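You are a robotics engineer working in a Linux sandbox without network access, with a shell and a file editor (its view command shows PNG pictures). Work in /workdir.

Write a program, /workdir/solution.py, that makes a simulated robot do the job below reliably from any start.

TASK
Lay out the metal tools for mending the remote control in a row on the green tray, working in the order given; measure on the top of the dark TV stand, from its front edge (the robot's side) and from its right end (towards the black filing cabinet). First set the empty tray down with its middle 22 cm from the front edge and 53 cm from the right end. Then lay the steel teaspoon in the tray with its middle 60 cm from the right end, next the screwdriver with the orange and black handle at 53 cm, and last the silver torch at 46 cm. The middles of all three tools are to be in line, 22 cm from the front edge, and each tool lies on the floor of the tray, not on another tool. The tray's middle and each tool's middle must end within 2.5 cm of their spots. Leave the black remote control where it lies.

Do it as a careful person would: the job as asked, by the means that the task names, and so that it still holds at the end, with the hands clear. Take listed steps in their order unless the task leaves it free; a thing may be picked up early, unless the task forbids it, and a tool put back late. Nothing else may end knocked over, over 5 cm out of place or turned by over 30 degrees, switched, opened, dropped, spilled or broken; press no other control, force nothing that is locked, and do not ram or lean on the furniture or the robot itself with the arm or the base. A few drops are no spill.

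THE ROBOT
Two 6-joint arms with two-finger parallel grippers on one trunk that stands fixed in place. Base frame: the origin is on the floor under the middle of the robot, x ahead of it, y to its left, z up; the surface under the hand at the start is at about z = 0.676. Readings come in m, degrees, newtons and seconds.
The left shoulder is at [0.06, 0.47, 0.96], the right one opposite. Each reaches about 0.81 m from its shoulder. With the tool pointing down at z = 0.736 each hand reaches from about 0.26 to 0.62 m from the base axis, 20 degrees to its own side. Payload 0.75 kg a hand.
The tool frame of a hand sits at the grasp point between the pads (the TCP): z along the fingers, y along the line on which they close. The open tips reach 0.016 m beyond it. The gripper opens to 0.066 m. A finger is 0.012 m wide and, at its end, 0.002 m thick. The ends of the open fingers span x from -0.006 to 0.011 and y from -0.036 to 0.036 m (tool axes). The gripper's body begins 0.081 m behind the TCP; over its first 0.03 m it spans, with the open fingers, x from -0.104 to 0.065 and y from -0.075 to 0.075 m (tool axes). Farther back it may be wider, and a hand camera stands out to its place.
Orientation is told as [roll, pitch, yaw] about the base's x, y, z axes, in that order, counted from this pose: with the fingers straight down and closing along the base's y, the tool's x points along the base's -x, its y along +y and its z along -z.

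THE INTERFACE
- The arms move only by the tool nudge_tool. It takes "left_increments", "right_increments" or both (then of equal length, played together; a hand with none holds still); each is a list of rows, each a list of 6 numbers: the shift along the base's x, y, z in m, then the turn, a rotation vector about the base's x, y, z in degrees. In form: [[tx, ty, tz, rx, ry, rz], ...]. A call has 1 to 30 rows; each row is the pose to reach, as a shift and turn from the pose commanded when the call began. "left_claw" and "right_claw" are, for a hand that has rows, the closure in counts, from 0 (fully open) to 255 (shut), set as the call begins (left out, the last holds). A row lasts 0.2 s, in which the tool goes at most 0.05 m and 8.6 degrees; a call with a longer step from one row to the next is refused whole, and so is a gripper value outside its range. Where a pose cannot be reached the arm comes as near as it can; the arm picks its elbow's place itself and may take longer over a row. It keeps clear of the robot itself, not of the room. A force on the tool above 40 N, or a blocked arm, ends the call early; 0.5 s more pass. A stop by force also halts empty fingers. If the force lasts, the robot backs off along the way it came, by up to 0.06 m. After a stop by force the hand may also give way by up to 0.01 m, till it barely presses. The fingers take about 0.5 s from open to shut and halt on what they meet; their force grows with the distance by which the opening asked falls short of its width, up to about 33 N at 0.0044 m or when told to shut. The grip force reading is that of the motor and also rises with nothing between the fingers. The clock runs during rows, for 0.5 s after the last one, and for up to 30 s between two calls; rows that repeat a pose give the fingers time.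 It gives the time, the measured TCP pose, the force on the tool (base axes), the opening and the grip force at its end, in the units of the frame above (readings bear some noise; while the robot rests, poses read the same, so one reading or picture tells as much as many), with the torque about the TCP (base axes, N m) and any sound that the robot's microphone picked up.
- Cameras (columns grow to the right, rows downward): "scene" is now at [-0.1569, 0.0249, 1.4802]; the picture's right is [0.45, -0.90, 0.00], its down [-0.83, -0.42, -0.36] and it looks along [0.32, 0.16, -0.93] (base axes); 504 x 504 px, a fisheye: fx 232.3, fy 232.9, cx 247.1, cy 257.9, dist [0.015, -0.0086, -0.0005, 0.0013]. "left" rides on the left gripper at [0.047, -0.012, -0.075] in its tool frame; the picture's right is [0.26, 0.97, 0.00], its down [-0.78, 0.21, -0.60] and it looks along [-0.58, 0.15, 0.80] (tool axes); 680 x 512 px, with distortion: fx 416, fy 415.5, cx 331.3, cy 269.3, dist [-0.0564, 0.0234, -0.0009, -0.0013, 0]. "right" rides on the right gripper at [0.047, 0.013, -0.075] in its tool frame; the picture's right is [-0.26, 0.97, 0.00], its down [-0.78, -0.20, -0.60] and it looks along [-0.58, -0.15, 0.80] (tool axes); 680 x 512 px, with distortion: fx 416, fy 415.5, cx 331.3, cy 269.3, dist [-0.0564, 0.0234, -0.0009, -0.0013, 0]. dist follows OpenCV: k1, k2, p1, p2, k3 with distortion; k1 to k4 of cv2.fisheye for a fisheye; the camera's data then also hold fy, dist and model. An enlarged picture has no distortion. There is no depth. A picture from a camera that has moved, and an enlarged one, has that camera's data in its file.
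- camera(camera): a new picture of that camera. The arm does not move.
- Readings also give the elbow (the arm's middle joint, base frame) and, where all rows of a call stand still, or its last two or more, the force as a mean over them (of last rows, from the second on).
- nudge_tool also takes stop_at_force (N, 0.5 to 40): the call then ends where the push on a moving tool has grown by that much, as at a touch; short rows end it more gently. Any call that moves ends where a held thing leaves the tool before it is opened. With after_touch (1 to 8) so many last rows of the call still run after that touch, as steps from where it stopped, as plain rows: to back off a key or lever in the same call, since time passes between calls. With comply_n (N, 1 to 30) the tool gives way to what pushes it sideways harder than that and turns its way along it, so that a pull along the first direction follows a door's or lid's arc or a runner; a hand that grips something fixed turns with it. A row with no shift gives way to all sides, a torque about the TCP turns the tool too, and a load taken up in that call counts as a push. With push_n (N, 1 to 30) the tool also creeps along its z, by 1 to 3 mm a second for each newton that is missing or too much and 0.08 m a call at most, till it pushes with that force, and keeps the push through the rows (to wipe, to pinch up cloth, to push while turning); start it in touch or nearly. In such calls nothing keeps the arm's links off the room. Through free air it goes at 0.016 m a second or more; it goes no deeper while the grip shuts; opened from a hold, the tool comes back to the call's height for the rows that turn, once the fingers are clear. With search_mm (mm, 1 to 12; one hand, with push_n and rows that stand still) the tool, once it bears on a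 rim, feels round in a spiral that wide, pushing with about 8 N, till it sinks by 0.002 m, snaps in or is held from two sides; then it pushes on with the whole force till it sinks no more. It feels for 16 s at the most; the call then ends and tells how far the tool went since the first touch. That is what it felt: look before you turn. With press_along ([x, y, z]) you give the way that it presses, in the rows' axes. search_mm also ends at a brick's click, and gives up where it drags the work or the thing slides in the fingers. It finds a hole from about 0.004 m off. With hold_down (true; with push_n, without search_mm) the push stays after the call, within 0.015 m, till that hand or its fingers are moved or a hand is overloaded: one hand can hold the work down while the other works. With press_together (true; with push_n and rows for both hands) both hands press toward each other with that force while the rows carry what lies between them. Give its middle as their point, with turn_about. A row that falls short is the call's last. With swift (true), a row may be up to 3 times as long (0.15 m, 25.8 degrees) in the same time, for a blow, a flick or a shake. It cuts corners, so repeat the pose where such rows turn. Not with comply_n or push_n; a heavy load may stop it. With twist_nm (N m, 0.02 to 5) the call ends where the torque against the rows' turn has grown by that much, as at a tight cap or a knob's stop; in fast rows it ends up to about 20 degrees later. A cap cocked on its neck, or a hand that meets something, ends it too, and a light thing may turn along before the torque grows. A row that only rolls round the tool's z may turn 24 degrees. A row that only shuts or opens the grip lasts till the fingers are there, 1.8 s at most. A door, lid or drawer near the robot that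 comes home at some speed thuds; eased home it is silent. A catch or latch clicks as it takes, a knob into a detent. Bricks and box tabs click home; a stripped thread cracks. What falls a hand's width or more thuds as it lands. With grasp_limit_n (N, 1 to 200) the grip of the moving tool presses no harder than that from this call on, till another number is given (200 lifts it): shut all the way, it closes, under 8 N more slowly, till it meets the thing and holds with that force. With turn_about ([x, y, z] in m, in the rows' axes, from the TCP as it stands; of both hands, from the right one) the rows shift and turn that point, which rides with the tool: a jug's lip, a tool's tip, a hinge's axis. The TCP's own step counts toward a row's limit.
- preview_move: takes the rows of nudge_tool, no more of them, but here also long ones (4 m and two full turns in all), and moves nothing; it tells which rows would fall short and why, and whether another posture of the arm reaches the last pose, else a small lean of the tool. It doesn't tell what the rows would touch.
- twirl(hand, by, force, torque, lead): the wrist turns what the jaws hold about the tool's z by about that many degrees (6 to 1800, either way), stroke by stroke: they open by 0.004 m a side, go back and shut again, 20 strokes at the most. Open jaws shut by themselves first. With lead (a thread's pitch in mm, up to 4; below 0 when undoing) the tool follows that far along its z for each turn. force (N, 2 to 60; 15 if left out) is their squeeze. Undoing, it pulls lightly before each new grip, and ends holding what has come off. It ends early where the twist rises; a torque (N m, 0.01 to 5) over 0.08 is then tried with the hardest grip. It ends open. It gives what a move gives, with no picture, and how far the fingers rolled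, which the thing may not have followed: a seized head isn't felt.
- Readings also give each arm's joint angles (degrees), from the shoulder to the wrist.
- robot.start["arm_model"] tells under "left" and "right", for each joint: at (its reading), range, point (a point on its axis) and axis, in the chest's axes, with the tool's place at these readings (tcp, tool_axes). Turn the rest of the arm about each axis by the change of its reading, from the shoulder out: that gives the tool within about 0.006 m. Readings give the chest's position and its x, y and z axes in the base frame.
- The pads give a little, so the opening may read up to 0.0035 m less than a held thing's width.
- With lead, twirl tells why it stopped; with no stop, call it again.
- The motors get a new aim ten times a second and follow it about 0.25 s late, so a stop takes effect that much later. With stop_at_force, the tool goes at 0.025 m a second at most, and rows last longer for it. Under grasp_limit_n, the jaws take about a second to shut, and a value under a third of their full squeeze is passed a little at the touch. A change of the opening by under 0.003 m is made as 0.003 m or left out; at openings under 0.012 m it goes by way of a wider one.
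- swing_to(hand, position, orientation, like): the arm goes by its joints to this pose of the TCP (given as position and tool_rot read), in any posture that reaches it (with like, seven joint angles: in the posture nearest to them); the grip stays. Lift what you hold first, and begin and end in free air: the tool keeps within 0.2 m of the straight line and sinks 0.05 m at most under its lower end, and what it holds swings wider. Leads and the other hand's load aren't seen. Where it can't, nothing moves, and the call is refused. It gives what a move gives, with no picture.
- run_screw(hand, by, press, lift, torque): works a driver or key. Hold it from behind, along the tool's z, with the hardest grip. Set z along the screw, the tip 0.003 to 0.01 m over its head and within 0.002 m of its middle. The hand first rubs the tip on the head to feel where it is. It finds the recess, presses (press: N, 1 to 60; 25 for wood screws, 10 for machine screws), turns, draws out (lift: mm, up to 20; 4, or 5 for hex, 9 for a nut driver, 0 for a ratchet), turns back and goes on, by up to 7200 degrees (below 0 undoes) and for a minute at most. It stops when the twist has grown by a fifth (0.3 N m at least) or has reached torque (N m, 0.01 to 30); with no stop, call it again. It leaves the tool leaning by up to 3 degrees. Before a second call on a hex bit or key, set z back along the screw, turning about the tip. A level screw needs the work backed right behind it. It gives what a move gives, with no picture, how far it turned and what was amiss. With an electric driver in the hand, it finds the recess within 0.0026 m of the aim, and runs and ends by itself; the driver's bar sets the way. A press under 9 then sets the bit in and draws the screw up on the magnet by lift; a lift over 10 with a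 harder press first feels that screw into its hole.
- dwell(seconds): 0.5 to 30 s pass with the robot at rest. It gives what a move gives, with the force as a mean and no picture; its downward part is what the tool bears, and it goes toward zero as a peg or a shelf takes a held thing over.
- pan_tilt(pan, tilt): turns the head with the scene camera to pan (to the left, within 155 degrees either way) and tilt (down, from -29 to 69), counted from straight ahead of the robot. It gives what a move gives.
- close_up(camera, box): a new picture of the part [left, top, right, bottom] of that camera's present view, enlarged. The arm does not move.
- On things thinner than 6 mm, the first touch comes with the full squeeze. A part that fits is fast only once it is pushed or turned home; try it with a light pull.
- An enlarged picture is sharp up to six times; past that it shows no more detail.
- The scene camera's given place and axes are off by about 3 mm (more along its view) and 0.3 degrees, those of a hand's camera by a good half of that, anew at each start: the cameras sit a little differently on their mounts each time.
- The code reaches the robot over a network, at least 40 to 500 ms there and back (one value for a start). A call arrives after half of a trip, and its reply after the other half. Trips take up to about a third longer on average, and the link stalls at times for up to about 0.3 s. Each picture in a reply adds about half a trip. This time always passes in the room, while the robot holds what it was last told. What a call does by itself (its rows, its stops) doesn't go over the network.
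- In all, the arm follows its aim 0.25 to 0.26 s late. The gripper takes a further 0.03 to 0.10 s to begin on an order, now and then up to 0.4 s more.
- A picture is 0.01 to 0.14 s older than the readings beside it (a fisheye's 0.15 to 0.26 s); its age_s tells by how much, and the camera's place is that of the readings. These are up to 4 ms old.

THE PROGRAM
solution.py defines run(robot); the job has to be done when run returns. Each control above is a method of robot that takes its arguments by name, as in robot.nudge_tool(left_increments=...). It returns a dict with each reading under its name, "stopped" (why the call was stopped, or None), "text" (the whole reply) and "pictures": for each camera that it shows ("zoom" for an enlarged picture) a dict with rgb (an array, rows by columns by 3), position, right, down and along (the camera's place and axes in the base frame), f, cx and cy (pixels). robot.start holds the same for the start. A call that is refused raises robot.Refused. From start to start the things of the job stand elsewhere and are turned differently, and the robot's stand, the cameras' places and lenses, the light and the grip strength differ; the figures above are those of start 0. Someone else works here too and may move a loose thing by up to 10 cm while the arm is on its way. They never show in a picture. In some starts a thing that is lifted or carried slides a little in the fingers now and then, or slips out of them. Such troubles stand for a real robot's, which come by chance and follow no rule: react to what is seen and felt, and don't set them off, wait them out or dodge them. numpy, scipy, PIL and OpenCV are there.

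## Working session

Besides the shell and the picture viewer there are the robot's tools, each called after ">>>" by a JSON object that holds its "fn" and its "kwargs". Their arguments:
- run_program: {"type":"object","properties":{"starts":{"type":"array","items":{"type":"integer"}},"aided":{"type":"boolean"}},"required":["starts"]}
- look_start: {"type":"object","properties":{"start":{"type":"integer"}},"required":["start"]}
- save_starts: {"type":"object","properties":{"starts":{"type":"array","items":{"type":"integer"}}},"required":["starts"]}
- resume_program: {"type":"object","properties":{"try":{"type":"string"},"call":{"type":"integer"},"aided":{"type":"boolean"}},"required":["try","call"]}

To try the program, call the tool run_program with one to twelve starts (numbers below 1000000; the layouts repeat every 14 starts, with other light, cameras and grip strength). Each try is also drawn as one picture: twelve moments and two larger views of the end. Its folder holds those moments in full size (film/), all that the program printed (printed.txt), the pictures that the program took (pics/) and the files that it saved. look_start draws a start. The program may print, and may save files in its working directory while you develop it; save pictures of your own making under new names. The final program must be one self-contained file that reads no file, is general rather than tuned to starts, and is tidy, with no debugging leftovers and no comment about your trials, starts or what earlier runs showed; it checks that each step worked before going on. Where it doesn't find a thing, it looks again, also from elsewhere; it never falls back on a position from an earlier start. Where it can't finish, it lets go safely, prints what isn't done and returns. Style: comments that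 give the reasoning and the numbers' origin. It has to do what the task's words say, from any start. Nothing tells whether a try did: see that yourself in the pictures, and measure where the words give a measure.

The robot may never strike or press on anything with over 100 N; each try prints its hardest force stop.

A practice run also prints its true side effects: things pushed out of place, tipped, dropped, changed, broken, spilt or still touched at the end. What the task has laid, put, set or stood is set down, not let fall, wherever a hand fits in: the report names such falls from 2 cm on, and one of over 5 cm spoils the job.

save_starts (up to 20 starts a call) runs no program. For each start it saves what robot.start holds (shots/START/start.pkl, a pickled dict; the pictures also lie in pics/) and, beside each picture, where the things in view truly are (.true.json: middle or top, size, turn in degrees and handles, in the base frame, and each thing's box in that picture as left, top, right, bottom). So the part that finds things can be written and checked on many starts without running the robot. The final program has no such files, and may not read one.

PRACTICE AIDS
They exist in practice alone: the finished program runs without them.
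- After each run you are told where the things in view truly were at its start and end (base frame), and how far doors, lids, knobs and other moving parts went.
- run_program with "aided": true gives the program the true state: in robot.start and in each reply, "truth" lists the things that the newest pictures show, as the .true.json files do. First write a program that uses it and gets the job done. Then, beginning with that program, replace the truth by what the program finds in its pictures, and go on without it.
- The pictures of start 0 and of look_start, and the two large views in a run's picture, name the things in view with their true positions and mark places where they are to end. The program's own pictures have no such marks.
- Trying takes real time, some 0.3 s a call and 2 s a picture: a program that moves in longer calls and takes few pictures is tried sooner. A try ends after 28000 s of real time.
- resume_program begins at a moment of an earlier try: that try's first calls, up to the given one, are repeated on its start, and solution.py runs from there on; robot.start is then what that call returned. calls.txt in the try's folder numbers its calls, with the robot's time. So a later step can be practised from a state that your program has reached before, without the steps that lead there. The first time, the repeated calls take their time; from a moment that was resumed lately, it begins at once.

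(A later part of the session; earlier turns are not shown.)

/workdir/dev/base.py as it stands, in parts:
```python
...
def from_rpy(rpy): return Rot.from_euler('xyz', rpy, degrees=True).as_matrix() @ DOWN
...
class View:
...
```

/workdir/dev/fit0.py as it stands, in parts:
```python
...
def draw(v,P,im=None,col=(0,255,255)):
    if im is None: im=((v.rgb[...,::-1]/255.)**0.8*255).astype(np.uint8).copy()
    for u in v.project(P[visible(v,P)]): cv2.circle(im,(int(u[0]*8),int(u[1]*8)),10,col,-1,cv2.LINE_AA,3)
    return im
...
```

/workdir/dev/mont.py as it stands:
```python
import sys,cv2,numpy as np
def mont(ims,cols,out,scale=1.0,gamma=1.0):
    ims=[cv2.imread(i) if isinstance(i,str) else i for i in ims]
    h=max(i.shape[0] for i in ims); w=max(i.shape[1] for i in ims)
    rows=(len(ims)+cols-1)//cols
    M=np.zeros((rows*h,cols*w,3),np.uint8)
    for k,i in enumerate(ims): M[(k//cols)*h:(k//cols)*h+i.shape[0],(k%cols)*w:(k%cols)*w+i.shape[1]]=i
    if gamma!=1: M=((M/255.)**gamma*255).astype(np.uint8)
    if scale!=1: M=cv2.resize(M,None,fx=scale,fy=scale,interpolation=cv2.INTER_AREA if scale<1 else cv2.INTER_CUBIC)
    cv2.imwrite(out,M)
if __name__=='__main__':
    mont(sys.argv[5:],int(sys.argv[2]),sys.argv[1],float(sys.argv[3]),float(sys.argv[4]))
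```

>>> {"fn": "run_program", "kwargs": {"starts": [4,8,6,10,13,3], "aided": true}}

```text
start 4: the program ran to its end; ended at 63 s after 52 calls; force stops 0; side effects: none; picture: runs/007_start4/film.png
truly, at the start (base frame, m): tent peg tray middle [0.457, 0.28, 0.696], turned 0.0 degrees; tv stand top top [0.473, -0.021, 0.676], turned -90.0 degrees; teaspoon middle [0.345, -0.154, 0.683], turned -90.0 degrees; cross screwdriver middle [0.608, -0.193, 0.691], turned 0.0 degrees; torch middle [0.498, -0.325, 0.698], turned 0.0 degrees; remote control middle [0.515, -0.44, 0.685], turned -90.0 degrees
truly, at the end (base frame, m): tent peg tray middle [0.472, -0.001, 0.702], turned 0.0 degrees; tv stand top top [0.473, -0.021, 0.676], turned -90.0 degrees; teaspoon middle [0.347, -0.155, 0.683], turned -90.0 degrees; cross screwdriver middle [0.608, -0.193, 0.691], turned 0.0 degrees; torch middle [0.498, -0.325, 0.698], turned 0.0 degrees; remote control middle [0.515, -0.44, 0.685], turned -90.0 degrees
8, 0.9, 0.4] op 0.0398 0.1 stopped in row 10 (left hand): the force on the tool changed by as much as was asked; the commanded pose now lies on the row's line, as far along as the tool got
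stopped in row 10 (left hand): the force on the tool changed by as much as was asked; the commanded pose now lies on the row's line, as far along as the tool got
TOUCH tips above floor (mm) 4.174660768886951
left cmd [0.3317 0.266  0.7213] [  0.8   0.6 -89.8] got [0.3287, 0.2666, 0.7131] [0.0, 1.0, -90.0] F [5.0, -4.0, -11.4] op 0.0399 0.1 None
left cmd [0.3317 0.266  0.6973] [  0.8   0.6 -89.8] got [0.3316, 0.2656, 0.7005] [0.8, 0.4, -89.9] F [-9.7, 5.3, 9.0] op 0.0399 0.2 None
left cmd [0.3317 0.266  0.6973] [  0.8   0.6 -89.8] got [0.3326, 0.2652, 0.7004] [0.8, 0.3, -90.0] F [-9.5, 6.9, 7.8] op 0.0025 33.0 None
   TRUTH [{'centre': [0.457, 0.28, 0.696], 'yaw': 0.0, 'tilt': 0, 'foot_top_z': [0.676, 0.716]}] [-9.7, 6.11, 7.48] [0.05, -0.29, 0.0]
left cmd [0.3317 0.266  0.7313] [  0.8   0.6 -89.8] got [0.3295, 0.2675, 0.7194] [-0.5, 1.3, -89.9] F [8.9, -7.3, -15.7] op 0.0025 33.1 None
   TRUTH [{'centre': [0.453, 0.282, 0.707], 'yaw': 0.0, 'tilt': 4, 'foot_top_z': [0.678, 0.736]}] [9.3, -7.43, -15.67] [-0.19, 0.02, -0.02]
left cmd [0.3317 0.266  0.7713] [  0.8   0.6 -89.8] got [0.33, 0.2672, 0.7606] [-0.6, 1.4, -89.9] F [8.4, -6.8, -13.9] op 0.0025 33.4 None
   TRUTH [{'centre': [0.453, 0.281, 0.747], 'yaw': 0.0, 'tilt': 4, 'foot_top_z': [0.718, 0.777]}] [8.06, -6.46, -13.66] [-0.21, 0.03, -0.04]
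left cmd [ 0.3427 -0.014   0.7713] [  0.8   0.6 -89.8] got [0.3434, -0.011, 0.7639] [0.6, 1.3, -89.8] F [-13.9, 27.0, 2.0] op 0.0025 33.3 None
   TRUTH [{'centre': [0.468, 0.002, 0.753], 'yaw': -1.0, 'tilt': 3, 'foot_top_z': [0.725, 0.781]}] [-14.15, 25.41, 1.45] [-0.28, 0.05, -0.08]
left cmd [ 0.3427 -0.014   0.6973] [  0.8   0.6 -89.8] got [0.3468, -0.0148, 0.7059] [1.1, 0.6, -89.6] F [-12.4, 21.6, 16.7] op 0.0025 32.8 None
   TRUTH [{'centre': [0.472, -0.001, 0.702], 'yaw': 0.0, 'tilt': 2, 'foot_top_z': [0.676, 0.729]}] [-12.32, 20.48, 16.17] [0.64, 0.19, 0.1]
left cmd [ 0.3427 -0.014   0.6973] [  0.8   0.6 -89.8] got [0.3472, -0.0153, 0.706] [1.3, 0.5, -89.6] F [3.8, -6.8, 0.2] op 0.0345 0.0 None
left cmd [ 0.3427 -0.014   0.8413] [  0.8   0.6 -89.8] got [0.3439, -0.01, 0.8126] [-0.1, 3.1, -90.0] F [-2.0, 3.2, -8.1] op 0.0345 0.1 None
   TRUTH [{'centre': [0.472, -0.001, 0.702], 'yaw': 0.0, 'tilt': 2, 'foot_top_z': [0.676, 0.729]}] [-1.63, 2.06, -8.63] [-0.22, -0.23, -0.01]

start 8: the program ran to its end; ended at 73 s after 52 calls; force stops 0; side effects: none; picture: runs/007_start8/film.png
truly, at the start (base frame, m): tent peg tray middle [0.504, 0.263, 0.696], turned 0.0 degrees; tv stand top top [0.523, -0.021, 0.676], turned -90.0 degrees; teaspoon middle [0.313, -0.19, 0.683], turned -90.0 degrees; cross screwdriver middle [0.57, -0.233, 0.691], turned 0.0 degrees; torch middle [0.578, -0.3, 0.698], turned 0.0 degrees; remote control middle [0.551, -0.44, 0.685], turned -90.0 degrees
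truly, at the end (base frame, m): tent peg tray middle [0.522, 0.005, 0.696], turned 1.0 degrees; teaspoon middle [0.313, -0.19, 0.683], turned -90.0 degrees; cross screwdriver middle [0.57, -0.233, 0.691], turned 0.0 degrees; torch middle [0.578, -0.3, 0.698], turned 0.0 degrees; remote control middle [0.551, -0.44, 0.685], turned -90.0 degrees
 F [-2.9, 2.4, 0.3] op 0.0401 0.5 stopped in row 8 (left hand): the force on the tool changed by as much as was asked; the commanded pose now lies on the row's line, as far along as the tool got
stopped in row 8 (left hand): the force on the tool changed by as much as was asked; the commanded pose now lies on the row's line, as far along as the tool got
TOUCH tips above floor (mm) 6.759266418327359
left cmd [0.3811 0.2472 0.7205] [ -0.1  -1.3 -86.9] got [0.3758, 0.2512, 0.7099] [-1.4, -0.2, -86.5] F [1.9, 0.6, -8.4] op 0.04 0.1 None
left cmd [0.3811 0.2472 0.6965] [ -0.1  -1.3 -86.9] got [0.3807, 0.2478, 0.7003] [0.0, -1.2, -86.5] F [-9.3, 7.4, 7.7] op 0.04 0.0 None
left cmd [0.3811 0.2472 0.6965] [ -0.1  -1.3 -86.9] got [0.3815, 0.2475, 0.7004] [0.2, -1.2, -86.6] F [-7.9, 6.2, 7.7] op 0.0025 33.3 None
   TRUTH [{'centre': [0.506, 0.263, 0.696], 'yaw': 0.0, 'tilt': 0, 'foot_top_z': [0.676, 0.716]}] [-7.79, 5.71, 7.37] [0.2, 0.22, 0.05]
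left cmd [0.3811 0.2472 0.7305] [ -0.1  -1.3 -86.9] got [0.3773, 0.2502, 0.7185] [-1.1, -0.3, -86.5] F [12.6, -6.5, -14.8] op 0.0026 33.8 None
   TRUTH [{'centre': [0.501, 0.266, 0.708], 'yaw': 0.0, 'tilt': 3, 'foot_top_z': [0.68, 0.735]}] [11.3, -7.29, -14.69] [-0.25, 0.05, 0.03]
left cmd [0.3811 0.2472 0.7705] [ -0.1  -1.3 -86.9] got [0.3782, 0.2492, 0.7582] [-1.3, -0.3, -86.4] F [9.5, -4.9, -12.9] op 0.0026 33.0 None
   TRUTH [{'centre': [0.502, 0.266, 0.747], 'yaw': 1.0, 'tilt': 3, 'foot_top_z': [0.718, 0.776]}] [8.51, -5.03, -13.36] [-0.31, 0.04, 0.07]
left cmd [ 0.3951 -0.0158  0.7705] [ -0.1  -1.3 -86.9] got [0.3961, -0.0131, 0.7648] [-0.1, -0.6, -86.5] F [-20.7, 30.9, 1.7] op 0.0026 32.5 None
   TRUTH [{'centre': [0.522, 0.006, 0.756], 'yaw': 1.0, 'tilt': 1, 'foot_top_z': [0.733, 0.78]}] [-20.04, 29.17, 1.2] [-0.43, 0.24, 0.01]
left cmd [ 0.3951 -0.0158  0.6965] [ -0.1  -1.3 -86.9] got [0.3966, -0.015, 0.7063] [0.2, -1.1, -86.6] F [5.4, -7.5, 2.6] op 0.0026 33.8 None
   TRUTH [{'centre': [0.522, 0.005, 0.698], 'yaw': 1.0, 'tilt': 1, 'foot_top_z': [0.676, 0.72]}] [4.12, -5.72, 2.1] [0.19, 0.59, 0.02]
left cmd [ 0.3951 -0.0158  0.6965] [ -0.1  -1.3 -86.9] got [0.3969, -0.0143, 0.7039] [0.4, -1.1, -86.6] F [8.0, -11.1, 0.8] op 0.0346 0.1 None
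left cmd [ 0.3951 -0.0158  0.8405] [ -0.1  -1.3 -86.9] got [0.3952, -0.0101, 0.8241] [-0.9, 1.1, -86.6] F [-3.1, 4.8, -8.3] op 0.0346 0.1 None
   TRUTH [{'centre': [0.522, 0.005, 0.696], 'yaw': 1.0, 'tilt': 0, 'foot_top_z': [0.676, 0.716]}] [-2.98, 4.16, -7.97] [-0.24, -0.27, 0.0]

start 6: the program ran to its end; ended at 72 s after 52 calls; force stops 0; side effects: none; picture: runs/007_start6/film.png
truly, at the start (base frame, m): tent peg tray middle [0.486, 0.299, 0.696], turned 0.0 degrees; tv stand top top [0.523, 0.029, 0.676], turned -90.0 degrees; teaspoon middle [0.398, -0.197, 0.683], turned -90.0 degrees; cross screwdriver middle [0.666, -0.148, 0.691], turned 0.0 degrees; torch middle [0.576, -0.242, 0.698], turned 0.0 degrees; remote control middle [0.52, -0.365, 0.685], turned -90.0 degrees
truly, at the end (base frame, m): tent peg tray middle [0.525, 0.054, 0.696], turned 1.0 degrees; tv stand top top [0.523, 0.029, 0.676], turned -90.0 degrees; teaspoon middle [0.398, -0.197, 0.683], turned -90.0 degrees; cross screwdriver middle [0.666, -0.148, 0.691], turned 0.0 degrees; torch middle [0.576, -0.242, 0.698], turned 0.0 degrees; remote control middle [0.52, -0.365, 0.685], turned -90.0 degrees; power strip middle [0.505, 0.03, 0.381], turned -78.0 degrees
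90.1] F [-2.8, 1.6, 1.0] op 0.04 0.2 stopped in row 7 (left hand): the force on the tool changed by as much as was asked; the commanded pose now lies on the row's line, as far along as the tool got
stopped in row 7 (left hand): the force on the tool changed by as much as was asked; the commanded pose now lies on the row's line, as far along as the tool got
TOUCH tips above floor (mm) 11.630893114083495
left cmd [0.3207 0.3507 0.715 ] [ -0.2   4.6 -90.1] got [0.3157, 0.3531, 0.7085] [-1.6, 5.4, -90.3] F [-1.6, 0.3, -11.0] op 0.04 0.0 None
left cmd [0.3207 0.3507 0.691 ] [ -0.2   4.6 -90.1] got [0.3208, 0.351, 0.6964] [-0.3, 4.8, -90.1] F [-9.6, 4.9, 18.6] op 0.0392 0.0 None
left cmd [0.3207 0.3507 0.691 ] [ -0.2   4.6 -90.1] got [0.3233, 0.35, 0.6965] [-0.1, 4.5, -90.1] F [-7.3, 2.0, 17.4] op 0.0026 22.7 None
   TRUTH [{'centre': [0.447, 0.339, 0.696], 'yaw': 0.0, 'tilt': 0, 'foot_top_z': [0.676, 0.716]}] [-8.2, 2.52, 17.24] [-0.06, -0.12, -0.12]
left cmd [0.3207 0.3507 0.725 ] [ -0.2   4.6 -90.1] got [0.3193, 0.352, 0.7172] [-1.6, 5.2, -90.2] F [9.0, -3.2, -17.2] op 0.003 23.1 None
   TRUTH [{'centre': [0.444, 0.343, 0.707], 'yaw': 1.0, 'tilt': 5, 'foot_top_z': [0.676, 0.738]}] [8.44, -3.56, -16.52] [-0.19, -0.1, -0.13]
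left cmd [0.3207 0.3507 0.765 ] [ -0.2   4.6 -90.1] got [0.319, 0.3521, 0.7566] [-1.7, 5.2, -90.1] F [9.7, -4.1, -15.9] op 0.0037 22.9 None
   TRUTH [{'centre': [0.444, 0.345, 0.739], 'yaw': 1.0, 'tilt': 8, 'foot_top_z': [0.7, 0.778]}] [9.62, -3.95, -15.39] [-0.17, -0.07, -0.09]
left cmd [0.3977 0.0617 0.765 ] [ -0.2   4.6 -90.1] got [0.3981, 0.0653, 0.7582] [-0.7, 5.2, -90.2] F [-15.9, 20.0, 2.4] op 0.0037 22.8 None
   TRUTH [{'centre': [0.523, 0.059, 0.744], 'yaw': 2.0, 'tilt': 6, 'foot_top_z': [0.709, 0.779]}] [-14.45, 18.83, 1.64] [-0.22, 0.02, -0.1]
left cmd [0.3977 0.0617 0.691 ] [ -0.2   4.6 -90.1] got [0.4003, 0.0615, 0.6971] [-0.3, 4.7, -90.1] F [-14.0, 17.5, 16.4] op 0.0026 22.7 None
   TRUTH [{'centre': [0.525, 0.054, 0.696], 'yaw': 1.0, 'tilt': 0, 'foot_top_z': [0.676, 0.716]}] [-13.63, 16.37, 16.27] [0.23, 0.33, 0.06]
left cmd [0.3977 0.0617 0.691 ] [ -0.2   4.6 -90.1] got [0.4006, 0.0613, 0.6974] [-0.3, 4.7, -90.1] F [-5.3, 6.6, 0.9] op 0.0348 0.1 None
left cmd [0.3977 0.0617 0.835 ] [ -0.2   4.6 -90.1] got [0.396, 0.0687, 0.8082] [-1.8, 6.9, -90.2] F [0.4, -0.9, -8.4] op 0.0348 0.2 None
   TRUTH [{'centre': [0.525, 0.054, 0.696], 'yaw': 1.0, 'tilt': 0, 'foot_top_z': [0.676, 0.716]}] [1.56, -1.95, -8.51] [-0.24, -0.32, -0.03]

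start 10: the program ran to its end; ended at 63 s after 52 calls; force stops 0; side effects: none; picture: runs/007_start10/film.png
truly, at the start (base frame, m): tent peg tray middle [0.486, 0.169, 0.696], turned 0.0 degrees; tv stand top top [0.523, 0.079, 0.676], turned -90.0 degrees; teaspoon middle [0.36, -0.238, 0.683], turned -90.0 degrees; cross screwdriver middle [0.595, -0.104, 0.691], turned 0.0 degrees; torch middle [0.504, -0.276, 0.698], turned 0.0 degrees; remote control middle [0.556, -0.34, 0.685], turned -90.0 degrees
truly, at the end (base frame, m): tent peg tray middle [0.531, 0.1, 0.696], turned 0.0 degrees; tv stand top top [0.523, 0.079, 0.676], turned -90.0 degrees; teaspoon middle [0.36, -0.238, 0.683], turned -90.0 degrees; cross screwdriver middle [0.595, -0.104, 0.691], turned 0.0 degrees; torch middle [0.504, -0.276, 0.698], turned 0.0 degrees; remote control middle [0.556, -0.34, 0.685], turned -90.0 degrees
, 6.1, -96.0] F [-0.7, 1.1, -1.1] op 0.04 0.2 stopped in row 7 (left hand): the force on the tool changed by as much as was asked; the commanded pose now lies on the row's line, as far along as the tool got
stopped in row 7 (left hand): the force on the tool changed by as much as was asked; the commanded pose now lies on the row's line, as far along as the tool got
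TOUCH tips above floor (mm) 10.537528414624298
left cmd [0.3276 0.2396 0.7155] [ -0.3   5.7 -96. ] got [0.3246, 0.2421, 0.7076] [-1.3, 6.5, -96.2] F [5.4, -5.7, -11.3] op 0.04 0.0 None
left cmd [0.3276 0.2396 0.6915] [ -0.3   5.7 -96. ] got [0.3257, 0.2412, 0.6957] [-0.6, 5.8, -95.9] F [-7.3, 6.2, 8.5] op 0.04 0.0 None
left cmd [0.3276 0.2396 0.6915] [ -0.3   5.7 -96. ] got [0.3261, 0.2403, 0.6959] [-0.5, 5.8, -96.0] F [-8.6, 6.8, 11.0] op 0.0026 32.7 None
   TRUTH [{'centre': [0.448, 0.214, 0.696], 'yaw': 0.0, 'tilt': 0, 'foot_top_z': [0.676, 0.716]}] [-7.41, 6.14, 10.52] [0.0, -0.06, 0.01]
left cmd [0.3276 0.2396 0.7255] [ -0.3   5.7 -96. ] got [0.3229, 0.2434, 0.7143] [-1.9, 6.8, -96.2] F [7.5, -7.5, -14.5] op 0.0026 33.3 None
   TRUTH [{'centre': [0.445, 0.218, 0.708], 'yaw': 0.0, 'tilt': 3, 'foot_top_z': [0.68, 0.736]}] [6.77, -7.54, -15.11] [-0.22, 0.03, -0.04]
left cmd [0.3276 0.2396 0.7655] [ -0.3   5.7 -96. ] got [0.3235, 0.2424, 0.7555] [-1.8, 6.7, -96.1] F [9.0, -8.4, -13.9] op 0.0026 33.1 None
   TRUTH [{'centre': [0.445, 0.217, 0.748], 'yaw': 0.0, 'tilt': 3, 'foot_top_z': [0.72, 0.777]}] [6.91, -7.06, -13.41] [-0.17, 0.06, -0.03]
left cmd [0.3996 0.1256 0.7655] [ -0.3   5.7 -96. ] got [0.3978, 0.1291, 0.7629] [-1.0, 6.2, -96.1] F [-13.6, 14.9, 1.6] op 0.0026 33.2 None
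   TRUTH [{'centre': [0.519, 0.102, 0.758], 'yaw': 0.0, 'tilt': 3, 'foot_top_z': [0.73, 0.785]}] [-12.38, 13.89, 1.49] [-0.2, 0.05, -0.09]
left cmd [0.3996 0.1256 0.6915] [ -0.3   5.7 -96. ] got [0.3979, 0.1284, 0.6953] [-0.9, 6.2, -95.9] F [-8.3, 8.0, 10.6] op 0.0026 32.7 None
   TRUTH [{'centre': [0.519, 0.102, 0.696], 'yaw': 0.0, 'tilt': 0, 'foot_top_z': [0.676, 0.716]}] [-8.9, 9.03, 9.99] [0.58, 0.22, 0.1]
left cmd [0.3996 0.1256 0.6915] [ -0.3   5.7 -96. ] got [0.3992, 0.1259, 0.6951] [-0.4, 5.8, -96.1] F [-6.2, 6.6, 7.7] op 0.0344 0.1 None
left cmd [0.3996 0.1256 0.8355] [ -0.3   5.7 -96. ] got [0.3971, 0.1281, 0.8152] [-2.1, 7.4, -96.3] F [-2.2, 0.7, -8.8] op 0.0344 0.1 None
   TRUTH [{'centre': [0.531, 0.1, 0.696], 'yaw': 0.0, 'tilt': 0, 'foot_top_z': [0.676, 0.716]}] [0.06, -0.47, -8.17] [-0.17, -0.28, -0.03]

start 13: the program ran to its end; ended at 75 s after 52 calls; force stops 0; side effects: none; picture: runs/007_start13/film.png
truly, at the start (base frame, m): tent peg tray middle [0.489, 0.204, 0.696], turned 0.0 degrees; tv stand top top [0.523, -0.021, 0.676], turned -90.0 degrees; teaspoon middle [0.347, -0.132, 0.683], turned -90.0 degrees; cross screwdriver middle [0.637, -0.216, 0.691], turned 0.0 degrees; torch middle [0.591, -0.304, 0.698], turned 0.0 degrees; remote control middle [0.482, -0.44, 0.685], turned -90.0 degrees
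truly, at the end (base frame, m): tent peg tray middle [0.531, -0.001, 0.696], turned -1.0 degrees; tv stand top top [0.523, -0.021, 0.676], turned -90.0 degrees; teaspoon middle [0.347, -0.132, 0.683], turned -90.0 degrees; cross screwdriver middle [0.637, -0.216, 0.691], turned 0.0 degrees; torch middle [0.591, -0.304, 0.698], turned 0.0 degrees; remote control middle [0.482, -0.44, 0.685], turned -90.0 degrees
.7, 2.4] op 0.0398 0.0 stopped in row 15 (left hand): the force on the tool changed by as much as was asked; the commanded pose now lies on the row's line, as far along as the tool got
stopped in row 15 (left hand): the force on the tool changed by as much as was asked; the commanded pose now lies on the row's line, as far along as the tool got
TOUCH tips above floor (mm) -5.1437333073401925
left cmd [0.3682 0.2264 0.731 ] [ -0.5   5.  -86.8] got [0.3653, 0.232, 0.7205] [-1.7, 6.1, -87.0] F [-1.2, 0.7, -9.3] op 0.0401 0.1 None
left cmd [0.3682 0.2264 0.707 ] [ -0.5   5.  -86.8] got [0.3693, 0.2281, 0.7115] [-0.6, 5.1, -86.8] F [-9.6, 7.6, 6.9] op 0.0401 0.0 None
left cmd [0.3682 0.2264 0.707 ] [ -0.5   5.  -86.8] got [0.3698, 0.2276, 0.7115] [-0.4, 5.1, -86.1] F [-7.7, 5.7, 4.8] op 0.0026 22.9 None
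   TRUTH [{'centre': [0.497, 0.2, 0.696], 'yaw': -1.0, 'tilt': 0, 'foot_top_z': [0.676, 0.716]}] [-7.01, 6.27, 5.5] [0.15, -0.01, 0.21]
left cmd [0.3682 0.2264 0.741 ] [ -0.5   5.  -86.8] got [0.3667, 0.2297, 0.7281] [-1.7, 6.2, -86.7] F [11.2, -8.6, -13.6] op 0.0026 23.0 None
   TRUTH [{'centre': [0.493, 0.202, 0.705], 'yaw': -2.0, 'tilt': 4, 'foot_top_z': [0.676, 0.734]}] [10.05, -7.71, -13.34] [-0.19, -0.08, -0.03]
left cmd [0.3682 0.2264 0.781 ] [ -0.5   5.  -86.8] got [0.3662, 0.2303, 0.7669] [-2.0, 6.5, -86.8] F [6.8, -3.2, -12.2] op 0.0041 23.3 None
   TRUTH [{'centre': [0.491, 0.206, 0.727], 'yaw': -1.0, 'tilt': 11, 'foot_top_z': [0.679, 0.775]}] [6.33, -4.25, -12.66] [-0.15, -0.05, -0.09]
left cmd [0.3972 0.0224 0.781 ] [ -0.5   5.  -86.8] got [0.4007, 0.0247, 0.7753] [-0.9, 5.8, -87.0] F [-20.9, 27.8, -0.2] op 0.0041 22.9 None
   TRUTH [{'centre': [0.53, 0.004, 0.741], 'yaw': 1.0, 'tilt': 8, 'foot_top_z': [0.699, 0.782]}] [-19.34, 27.0, 0.39] [-0.18, 0.04, -0.09]
left cmd [0.3972 0.0224 0.707 ] [ -0.5   5.  -86.8] got [0.3998, 0.0224, 0.7124] [-0.5, 5.4, -86.8] F [-13.9, 18.8, 12.5] op 0.0026 23.4 None
   TRUTH [{'centre': [0.531, -0.001, 0.696], 'yaw': -1.0, 'tilt': 0, 'foot_top_z': [0.676, 0.716]}] [-13.12, 17.62, 12.71] [0.62, 0.48, 0.04]
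left cmd [0.3972 0.0224 0.707 ] [ -0.5   5.  -86.8] got [0.4002, 0.0218, 0.7064] [-0.4, 5.1, -86.8] F [2.3, -3.0, 3.3] op 0.0348 0.1 None
left cmd [0.3972 0.0224 0.851 ] [ -0.5   5.  -86.8] got [0.397, 0.0271, 0.8251] [-1.9, 7.5, -86.6] F [-0.9, 2.1, -7.9] op 0.0348 0.1 None
   TRUTH [{'centre': [0.531, -0.001, 0.696], 'yaw': -1.0, 'tilt': 0, 'foot_top_z': [0.676, 0.716]}] [-0.17, 0.42, -7.74] [-0.29, -0.23, 0.05]

start 3: the program ran to its end; ended at 66 s after 52 calls; force stops 0; side effects: none; picture: runs/007_start3/film.png
truly, at the start (base frame, m): tent peg tray middle [0.56, 0.136, 0.696], turned 0.0 degrees; tv stand top top [0.523, -0.021, 0.676], turned -90.0 degrees; teaspoon middle [0.336, -0.27, 0.683], turned -90.0 degrees; cross screwdriver middle [0.524, -0.31, 0.691], turned 0.0 degrees; torch middle [0.531, -0.376, 0.698], turned 0.0 degrees; remote control middle [0.482, -0.44, 0.685], turned -90.0 degrees
truly, at the end (base frame, m): tent peg tray middle [0.519, 0.0, 0.696], turned 0.0 degrees; tv stand top top [0.523, -0.021, 0.676], turned -90.0 degrees; teaspoon middle [0.336, -0.27, 0.683], turned -90.0 degrees; cross screwdriver middle [0.524, -0.31, 0.691], turned 0.0 degrees; torch middle [0.531, -0.376, 0.698], turned 0.0 degrees; remote control middle [0.482, -0.44, 0.685], turned -90.0 degrees
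] F [-4.4, 5.1, 1.3] op 0.04 0.5 stopped in row 9 (left hand): the force on the tool changed by as much as was asked; the commanded pose now lies on the row's line, as far along as the tool got
stopped in row 9 (left hand): the force on the tool changed by as much as was asked; the commanded pose now lies on the row's line, as far along as the tool got
TOUCH tips above floor (mm) 2.3066647865407353
left cmd [0.4376 0.1325 0.7249] [  0.1   0.8 -92.9] got [0.4336, 0.1352, 0.714] [-0.8, 1.6, -93.0] F [14.4, -13.4, -9.4] op 0.04 0.1 None
left cmd [0.4376 0.1325 0.7009] [  0.1   0.8 -92.9] got [0.4365, 0.1325, 0.7053] [0.0, 0.9, -93.1] F [-14.0, 11.9, 6.0] op 0.04 0.1 None
left cmd [0.4376 0.1325 0.7009] [  0.1   0.8 -92.9] got [0.4369, 0.132, 0.7053] [0.1, 0.8, -92.9] F [-8.7, 8.1, 5.1] op 0.0026 33.3 None
   TRUTH [{'centre': [0.56, 0.136, 0.696], 'yaw': 0.0, 'tilt': 0, 'foot_top_z': [0.676, 0.716]}] [-8.07, 7.63, 5.45] [0.31, 0.06, 0.05]
left cmd [0.4376 0.1325 0.7349] [  0.1   0.8 -92.9] got [0.4319, 0.1362, 0.7186] [-1.3, 1.8, -92.8] F [16.5, -13.4, -12.9] op 0.0026 33.1 None
   TRUTH [{'centre': [0.554, 0.14, 0.703], 'yaw': 0.0, 'tilt': 3, 'foot_top_z': [0.676, 0.731]}] [14.72, -13.02, -12.81] [-0.19, 0.01, 0.0]
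left cmd [0.4376 0.1325 0.7749] [  0.1   0.8 -92.9] got [0.4315, 0.1362, 0.7556] [-1.6, 2.1, -92.9] F [9.7, -8.4, -12.0] op 0.0026 33.5 None
   TRUTH [{'centre': [0.554, 0.139, 0.739], 'yaw': 0.0, 'tilt': 4, 'foot_top_z': [0.71, 0.769]}] [9.16, -7.46, -11.45] [-0.22, 0.02, -0.02]
left cmd [ 0.3956 -0.0035  0.7749] [  0.1   0.8 -92.9] got [0.3972, -0.0009, 0.7731] [-0.1, 1.2, -93.2] F [-20.3, 28.8, 0.7] op 0.0026 32.5 None
   TRUTH [{'centre': [0.519, 0.001, 0.759], 'yaw': -1.0, 'tilt': 2, 'foot_top_z': [0.733, 0.785]}] [-17.71, 26.09, 0.35] [-0.19, 0.12, -0.03]
left cmd [ 0.3956 -0.0035  0.7009] [  0.1   0.8 -92.9] got [0.3967, -0.0037, 0.7051] [0.2, 1.0, -92.9] F [-14.1, 20.2, 7.6] op 0.0026 33.3 None
   TRUTH [{'centre': [0.519, 0.0, 0.696], 'yaw': 0.0, 'tilt': 0, 'foot_top_z': [0.676, 0.716]}] [-11.44, 16.38, 7.25] [0.37, 0.19, 0.08]
left cmd [ 0.3956 -0.0035  0.7009] [  0.1   0.8 -92.9] got [0.3978, -0.004, 0.7042] [0.4, 1.0, -93.0] F [-2.5, 5.8, 4.2] op 0.0346 0.1 None
left cmd [ 0.3956 -0.0035  0.8449] [  0.1   0.8 -92.9] got [0.3942, 0.0015, 0.8242] [-1.0, 2.9, -92.8] F [-3.6, 5.7, -8.0] op 0.0346 0.0 None
   TRUTH [{'centre': [0.519, 0.0, 0.696], 'yaw': 0.0, 'tilt': 0, 'foot_top_z': [0.676, 0.716]}] [-2.39, 3.97, -8.1] [-0.26, -0.16, 0.0]
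```

```bash
cd /workdir; tail -n +11 runs/007_start4/printed.txt | cut -c1-200; grep -E "TOUCH" runs/007*/printed.txt
```

```text
left cmd [0.333 0.28  0.846] [  0.   0. -90.] got [0.3329, 0.2819, 0.8453] [0.0, 0.2, -89.5] F [3.0, -2.1, 6.7] op 0.0658 0.0 None
cal 167.18757529697038 [5.95610001 5.80068107 7.44335931] [-0.54660602  2.66989881 -0.56265889]
left cmd [0.327  0.2742 0.7486] [  2.7   0.5 -89.4] got [0.325, 0.2745, 0.7504] [2.6, 0.6, -89.3] F [3.2, -2.8, 6.6] op 0.0658 0.1 None
   TRUTH [{'centre': [0.457, 0.28, 0.696], 'yaw': 0.0, 'tilt': 0, 'foot_top_z': [0.676, 0.716]}] [3.07, -1.45, 5.67] [0.17, 0.23, 0.07]
left cmd [0.327  0.2742 0.7486] [  2.7   0.5 -89.4] got [0.3245, 0.2749, 0.75] [2.5, 0.6, -89.3] F [2.2, -0.5, 5.0] op 0.0658 0.0 None
cal 62.27941850894684 [ 1.2598216  14.03131087  4.67466077] [-0.63002122  0.81578279 -0.16067315]
left cmd [0.3317 0.266  0.7113] [  0.8   0.6 -89.8] got [0.326, 0.2696, 0.7109] [0.1, 1.3, -89.9] F [-7.7, 5.5, 7.8] op 0.0399 0.1 None
left cmd [0.3317 0.266  0.6713] [  0.8   0.6 -89.8] got [0.3264, 0.2693, 0.6955] [0.1, 1.3, -89.9] F [-1.8, 0.9, 0.4] op 0.0398 0.1 stopped in row 10 (left hand): the force on the tool changed by as m
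stopped in row 10 (left hand): the force on the tool changed by as much as was asked; the commanded pose now lies on the row's line, as far along as the tool got
TOUCH tips above floor (mm) 4.174660768886951
left cmd [0.3317 0.266  0.7213] [  0.8   0.6 -89.8] got [0.3287, 0.2666, 0.7131] [0.0, 1.0, -90.0] F [5.0, -4.0, -11.4] op 0.0399 0.1 None
left cmd [0.3317 0.266  0.6973] [  0.8   0.6 -89.8] got [0.3316, 0.2656, 0.7005] [0.8, 0.4, -89.9] F [-9.7, 5.3, 9.0] op 0.0399 0.2 None
left cmd [0.3317 0.266  0.6973] [  0.8   0.6 -89.8] got [0.3326, 0.2652, 0.7004] [0.8, 0.3, -90.0] F [-9.5, 6.9, 7.8] op 0.0025 33.0 None
   TRUTH [{'centre': [0.457, 0.28, 0.696], 'yaw': 0.0, 'tilt': 0, 'foot_top_z': [0.676, 0.716]}] [-9.7, 6.11, 7.48] [0.05, -0.29, 0.0]
left cmd [0.3317 0.266  0.7313] [  0.8   0.6 -89.8] got [0.3295, 0.2675, 0.7194] [-0.5, 1.3, -89.9] F [8.9, -7.3, -15.7] op 0.0025 33.1 None
   TRUTH [{'centre': [0.453, 0.282, 0.707], 'yaw': 0.0, 'tilt': 4, 'foot_top_z': [0.678, 0.736]}] [9.3, -7.43, -15.67] [-0.19, 0.02, -0.02]
left cmd [0.3317 0.266  0.7713] [  0.8   0.6 -89.8] got [0.33, 0.2672, 0.7606] [-0.6, 1.4, -89.9] F [8.4, -6.8, -13.9] op 0.0025 33.4 None
   TRUTH [{'centre': [0.453, 0.281, 0.747], 'yaw': 0.0, 'tilt': 4, 'foot_top_z': [0.718, 0.777]}] [8.06, -6.46, -13.66] [-0.21, 0.03, -0.04]
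left cmd [ 0.3427 -0.014   0.7713] [  0.8   0.6 -89.8] got [0.3434, -0.011, 0.7639] [0.6, 1.3, -89.8] F [-13.9, 27.0, 2.0] op 0.0025 33.3 None
   TRUTH [{'centre': [0.468, 0.002, 0.753], 'yaw': -1.0, 'tilt': 3, 'foot_top_z': [0.725, 0.781]}] [-14.15, 25.41, 1.45] [-0.28, 0.05, -0.08]
left cmd [ 0.3427 -0.014   0.6973] [  0.8   0.6 -89.8] got [0.3468, -0.0148, 0.7059] [1.1, 0.6, -89.6] F [-12.4, 21.6, 16.7] op 0.0025 32.8 None
   TRUTH [{'centre': [0.472, -0.001, 0.702], 'yaw': 0.0, 'tilt': 2, 'foot_top_z': [0.676, 0.729]}] [-12.32, 20.48, 16.17] [0.64, 0.19, 0.1]
left cmd [ 0.3427 -0.014   0.6973] [  0.8   0.6 -89.8] got [0.3472, -0.0153, 0.706] [1.3, 0.5, -89.6] F [3.8, -6.8, 0.2] op 0.0345 0.0 None
left cmd [ 0.3427 -0.014   0.8413] [  0.8   0.6 -89.8] got [0.3439, -0.01, 0.8126] [-0.1, 3.1, -90.0] F [-2.0, 3.2, -8.1] op 0.0345 0.1 None
   TRUTH [{'centre': [0.472, -0.001, 0.702], 'yaw': 0.0, 'tilt': 2, 'foot_top_z': [0.676, 0.729]}] [-1.63, 2.06, -8.63] [-0.22, -0.23, -0.01]
runs/007_start10/printed.txt:TOUCH tips above floor (mm) 10.537528414624298
runs/007_start13/printed.txt:TOUCH tips above floor (mm) -5.1437333073401925
runs/007_start3/printed.txt:TOUCH tips above floor (mm) 2.3066647865407353
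runs/007_start4/printed.txt:TOUCH tips above floor (mm) 4.174660768886951
runs/007_start6/printed.txt:TOUCH tips above floor (mm) 11.630893114083495
runs/007_start8/printed.txt:TOUCH tips above floor (mm) 6.759266418327359
```

```bash
cd /workdir/dev; cat > t13.py <<'EOF'
from fit0 import *
from mont import mont
st,log=pickle.load(open('../runs/007_start8/log.pkl','rb'))
ims=[]
for l in [l for l in log if l[0]=='pic'][:8]:
    v=View(list(l[3]['pictures'].values())[0]); h=l[1]; R=from_rpy(l[4][h+'_tool_rot']); p=np.array(l[4][h+'_position'])
    print(h,l[4][h+'_opening'],((v.p-p)@R*1000).round(1),(R.T@v.R).round(3).tolist())
    im=((v.rgb[...,::-1]/255.)**0.6*255).astype(np.uint8).copy()
    g=l[4][h+'_opening']/2
    for s in (-1,1):
        draw(v,np.array([[x,s*g,0.016] for x in (-.006,0,.006,.011)]+[[0,s*g,0]])@R.T+p,im)
    ims.append(im)
mont(ims,4,'../tmp/a.png',0.72)
EOF
python3 t13.py
```

```text
left 0.066 [ 46.6 -12.6 -74.9] [[0.255, -0.775, -0.578], [0.967, 0.205, 0.152], [0.001, -0.598, 0.802]]
left 0.048 [ 46.4 -12.5 -75. ] [[0.256, -0.775, -0.578], [0.967, 0.206, 0.152], [0.001, -0.598, 0.802]]
left 0.03 [ 46.7 -12.7 -74.9] [[0.256, -0.775, -0.578], [0.967, 0.205, 0.153], [0.0, -0.598, 0.801]]
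left 0.006 [ 46.8 -12.5 -74.8] [[0.256, -0.775, -0.578], [0.967, 0.205, 0.152], [0.001, -0.598, 0.802]]
right 0.066 [ 47.6  12.3 -75.2] [[-0.256, -0.774, -0.579], [0.967, -0.205, -0.152], [-0.001, -0.599, 0.801]]
right 0.048 [ 47.4  12.4 -75.1] [[-0.256, -0.775, -0.578], [0.967, -0.205, -0.152], [-0.001, -0.598, 0.801]]
right 0.03 [ 47.5  12.4 -75.1] [[-0.255, -0.775, -0.579], [0.967, -0.205, -0.152], [-0.001, -0.598, 0.801]]
right 0.006 [ 47.6  12.5 -75. ] [[-0.255, -0.774, -0.579], [0.967, -0.204, -0.153], [0.0, -0.599, 0.801]]
```

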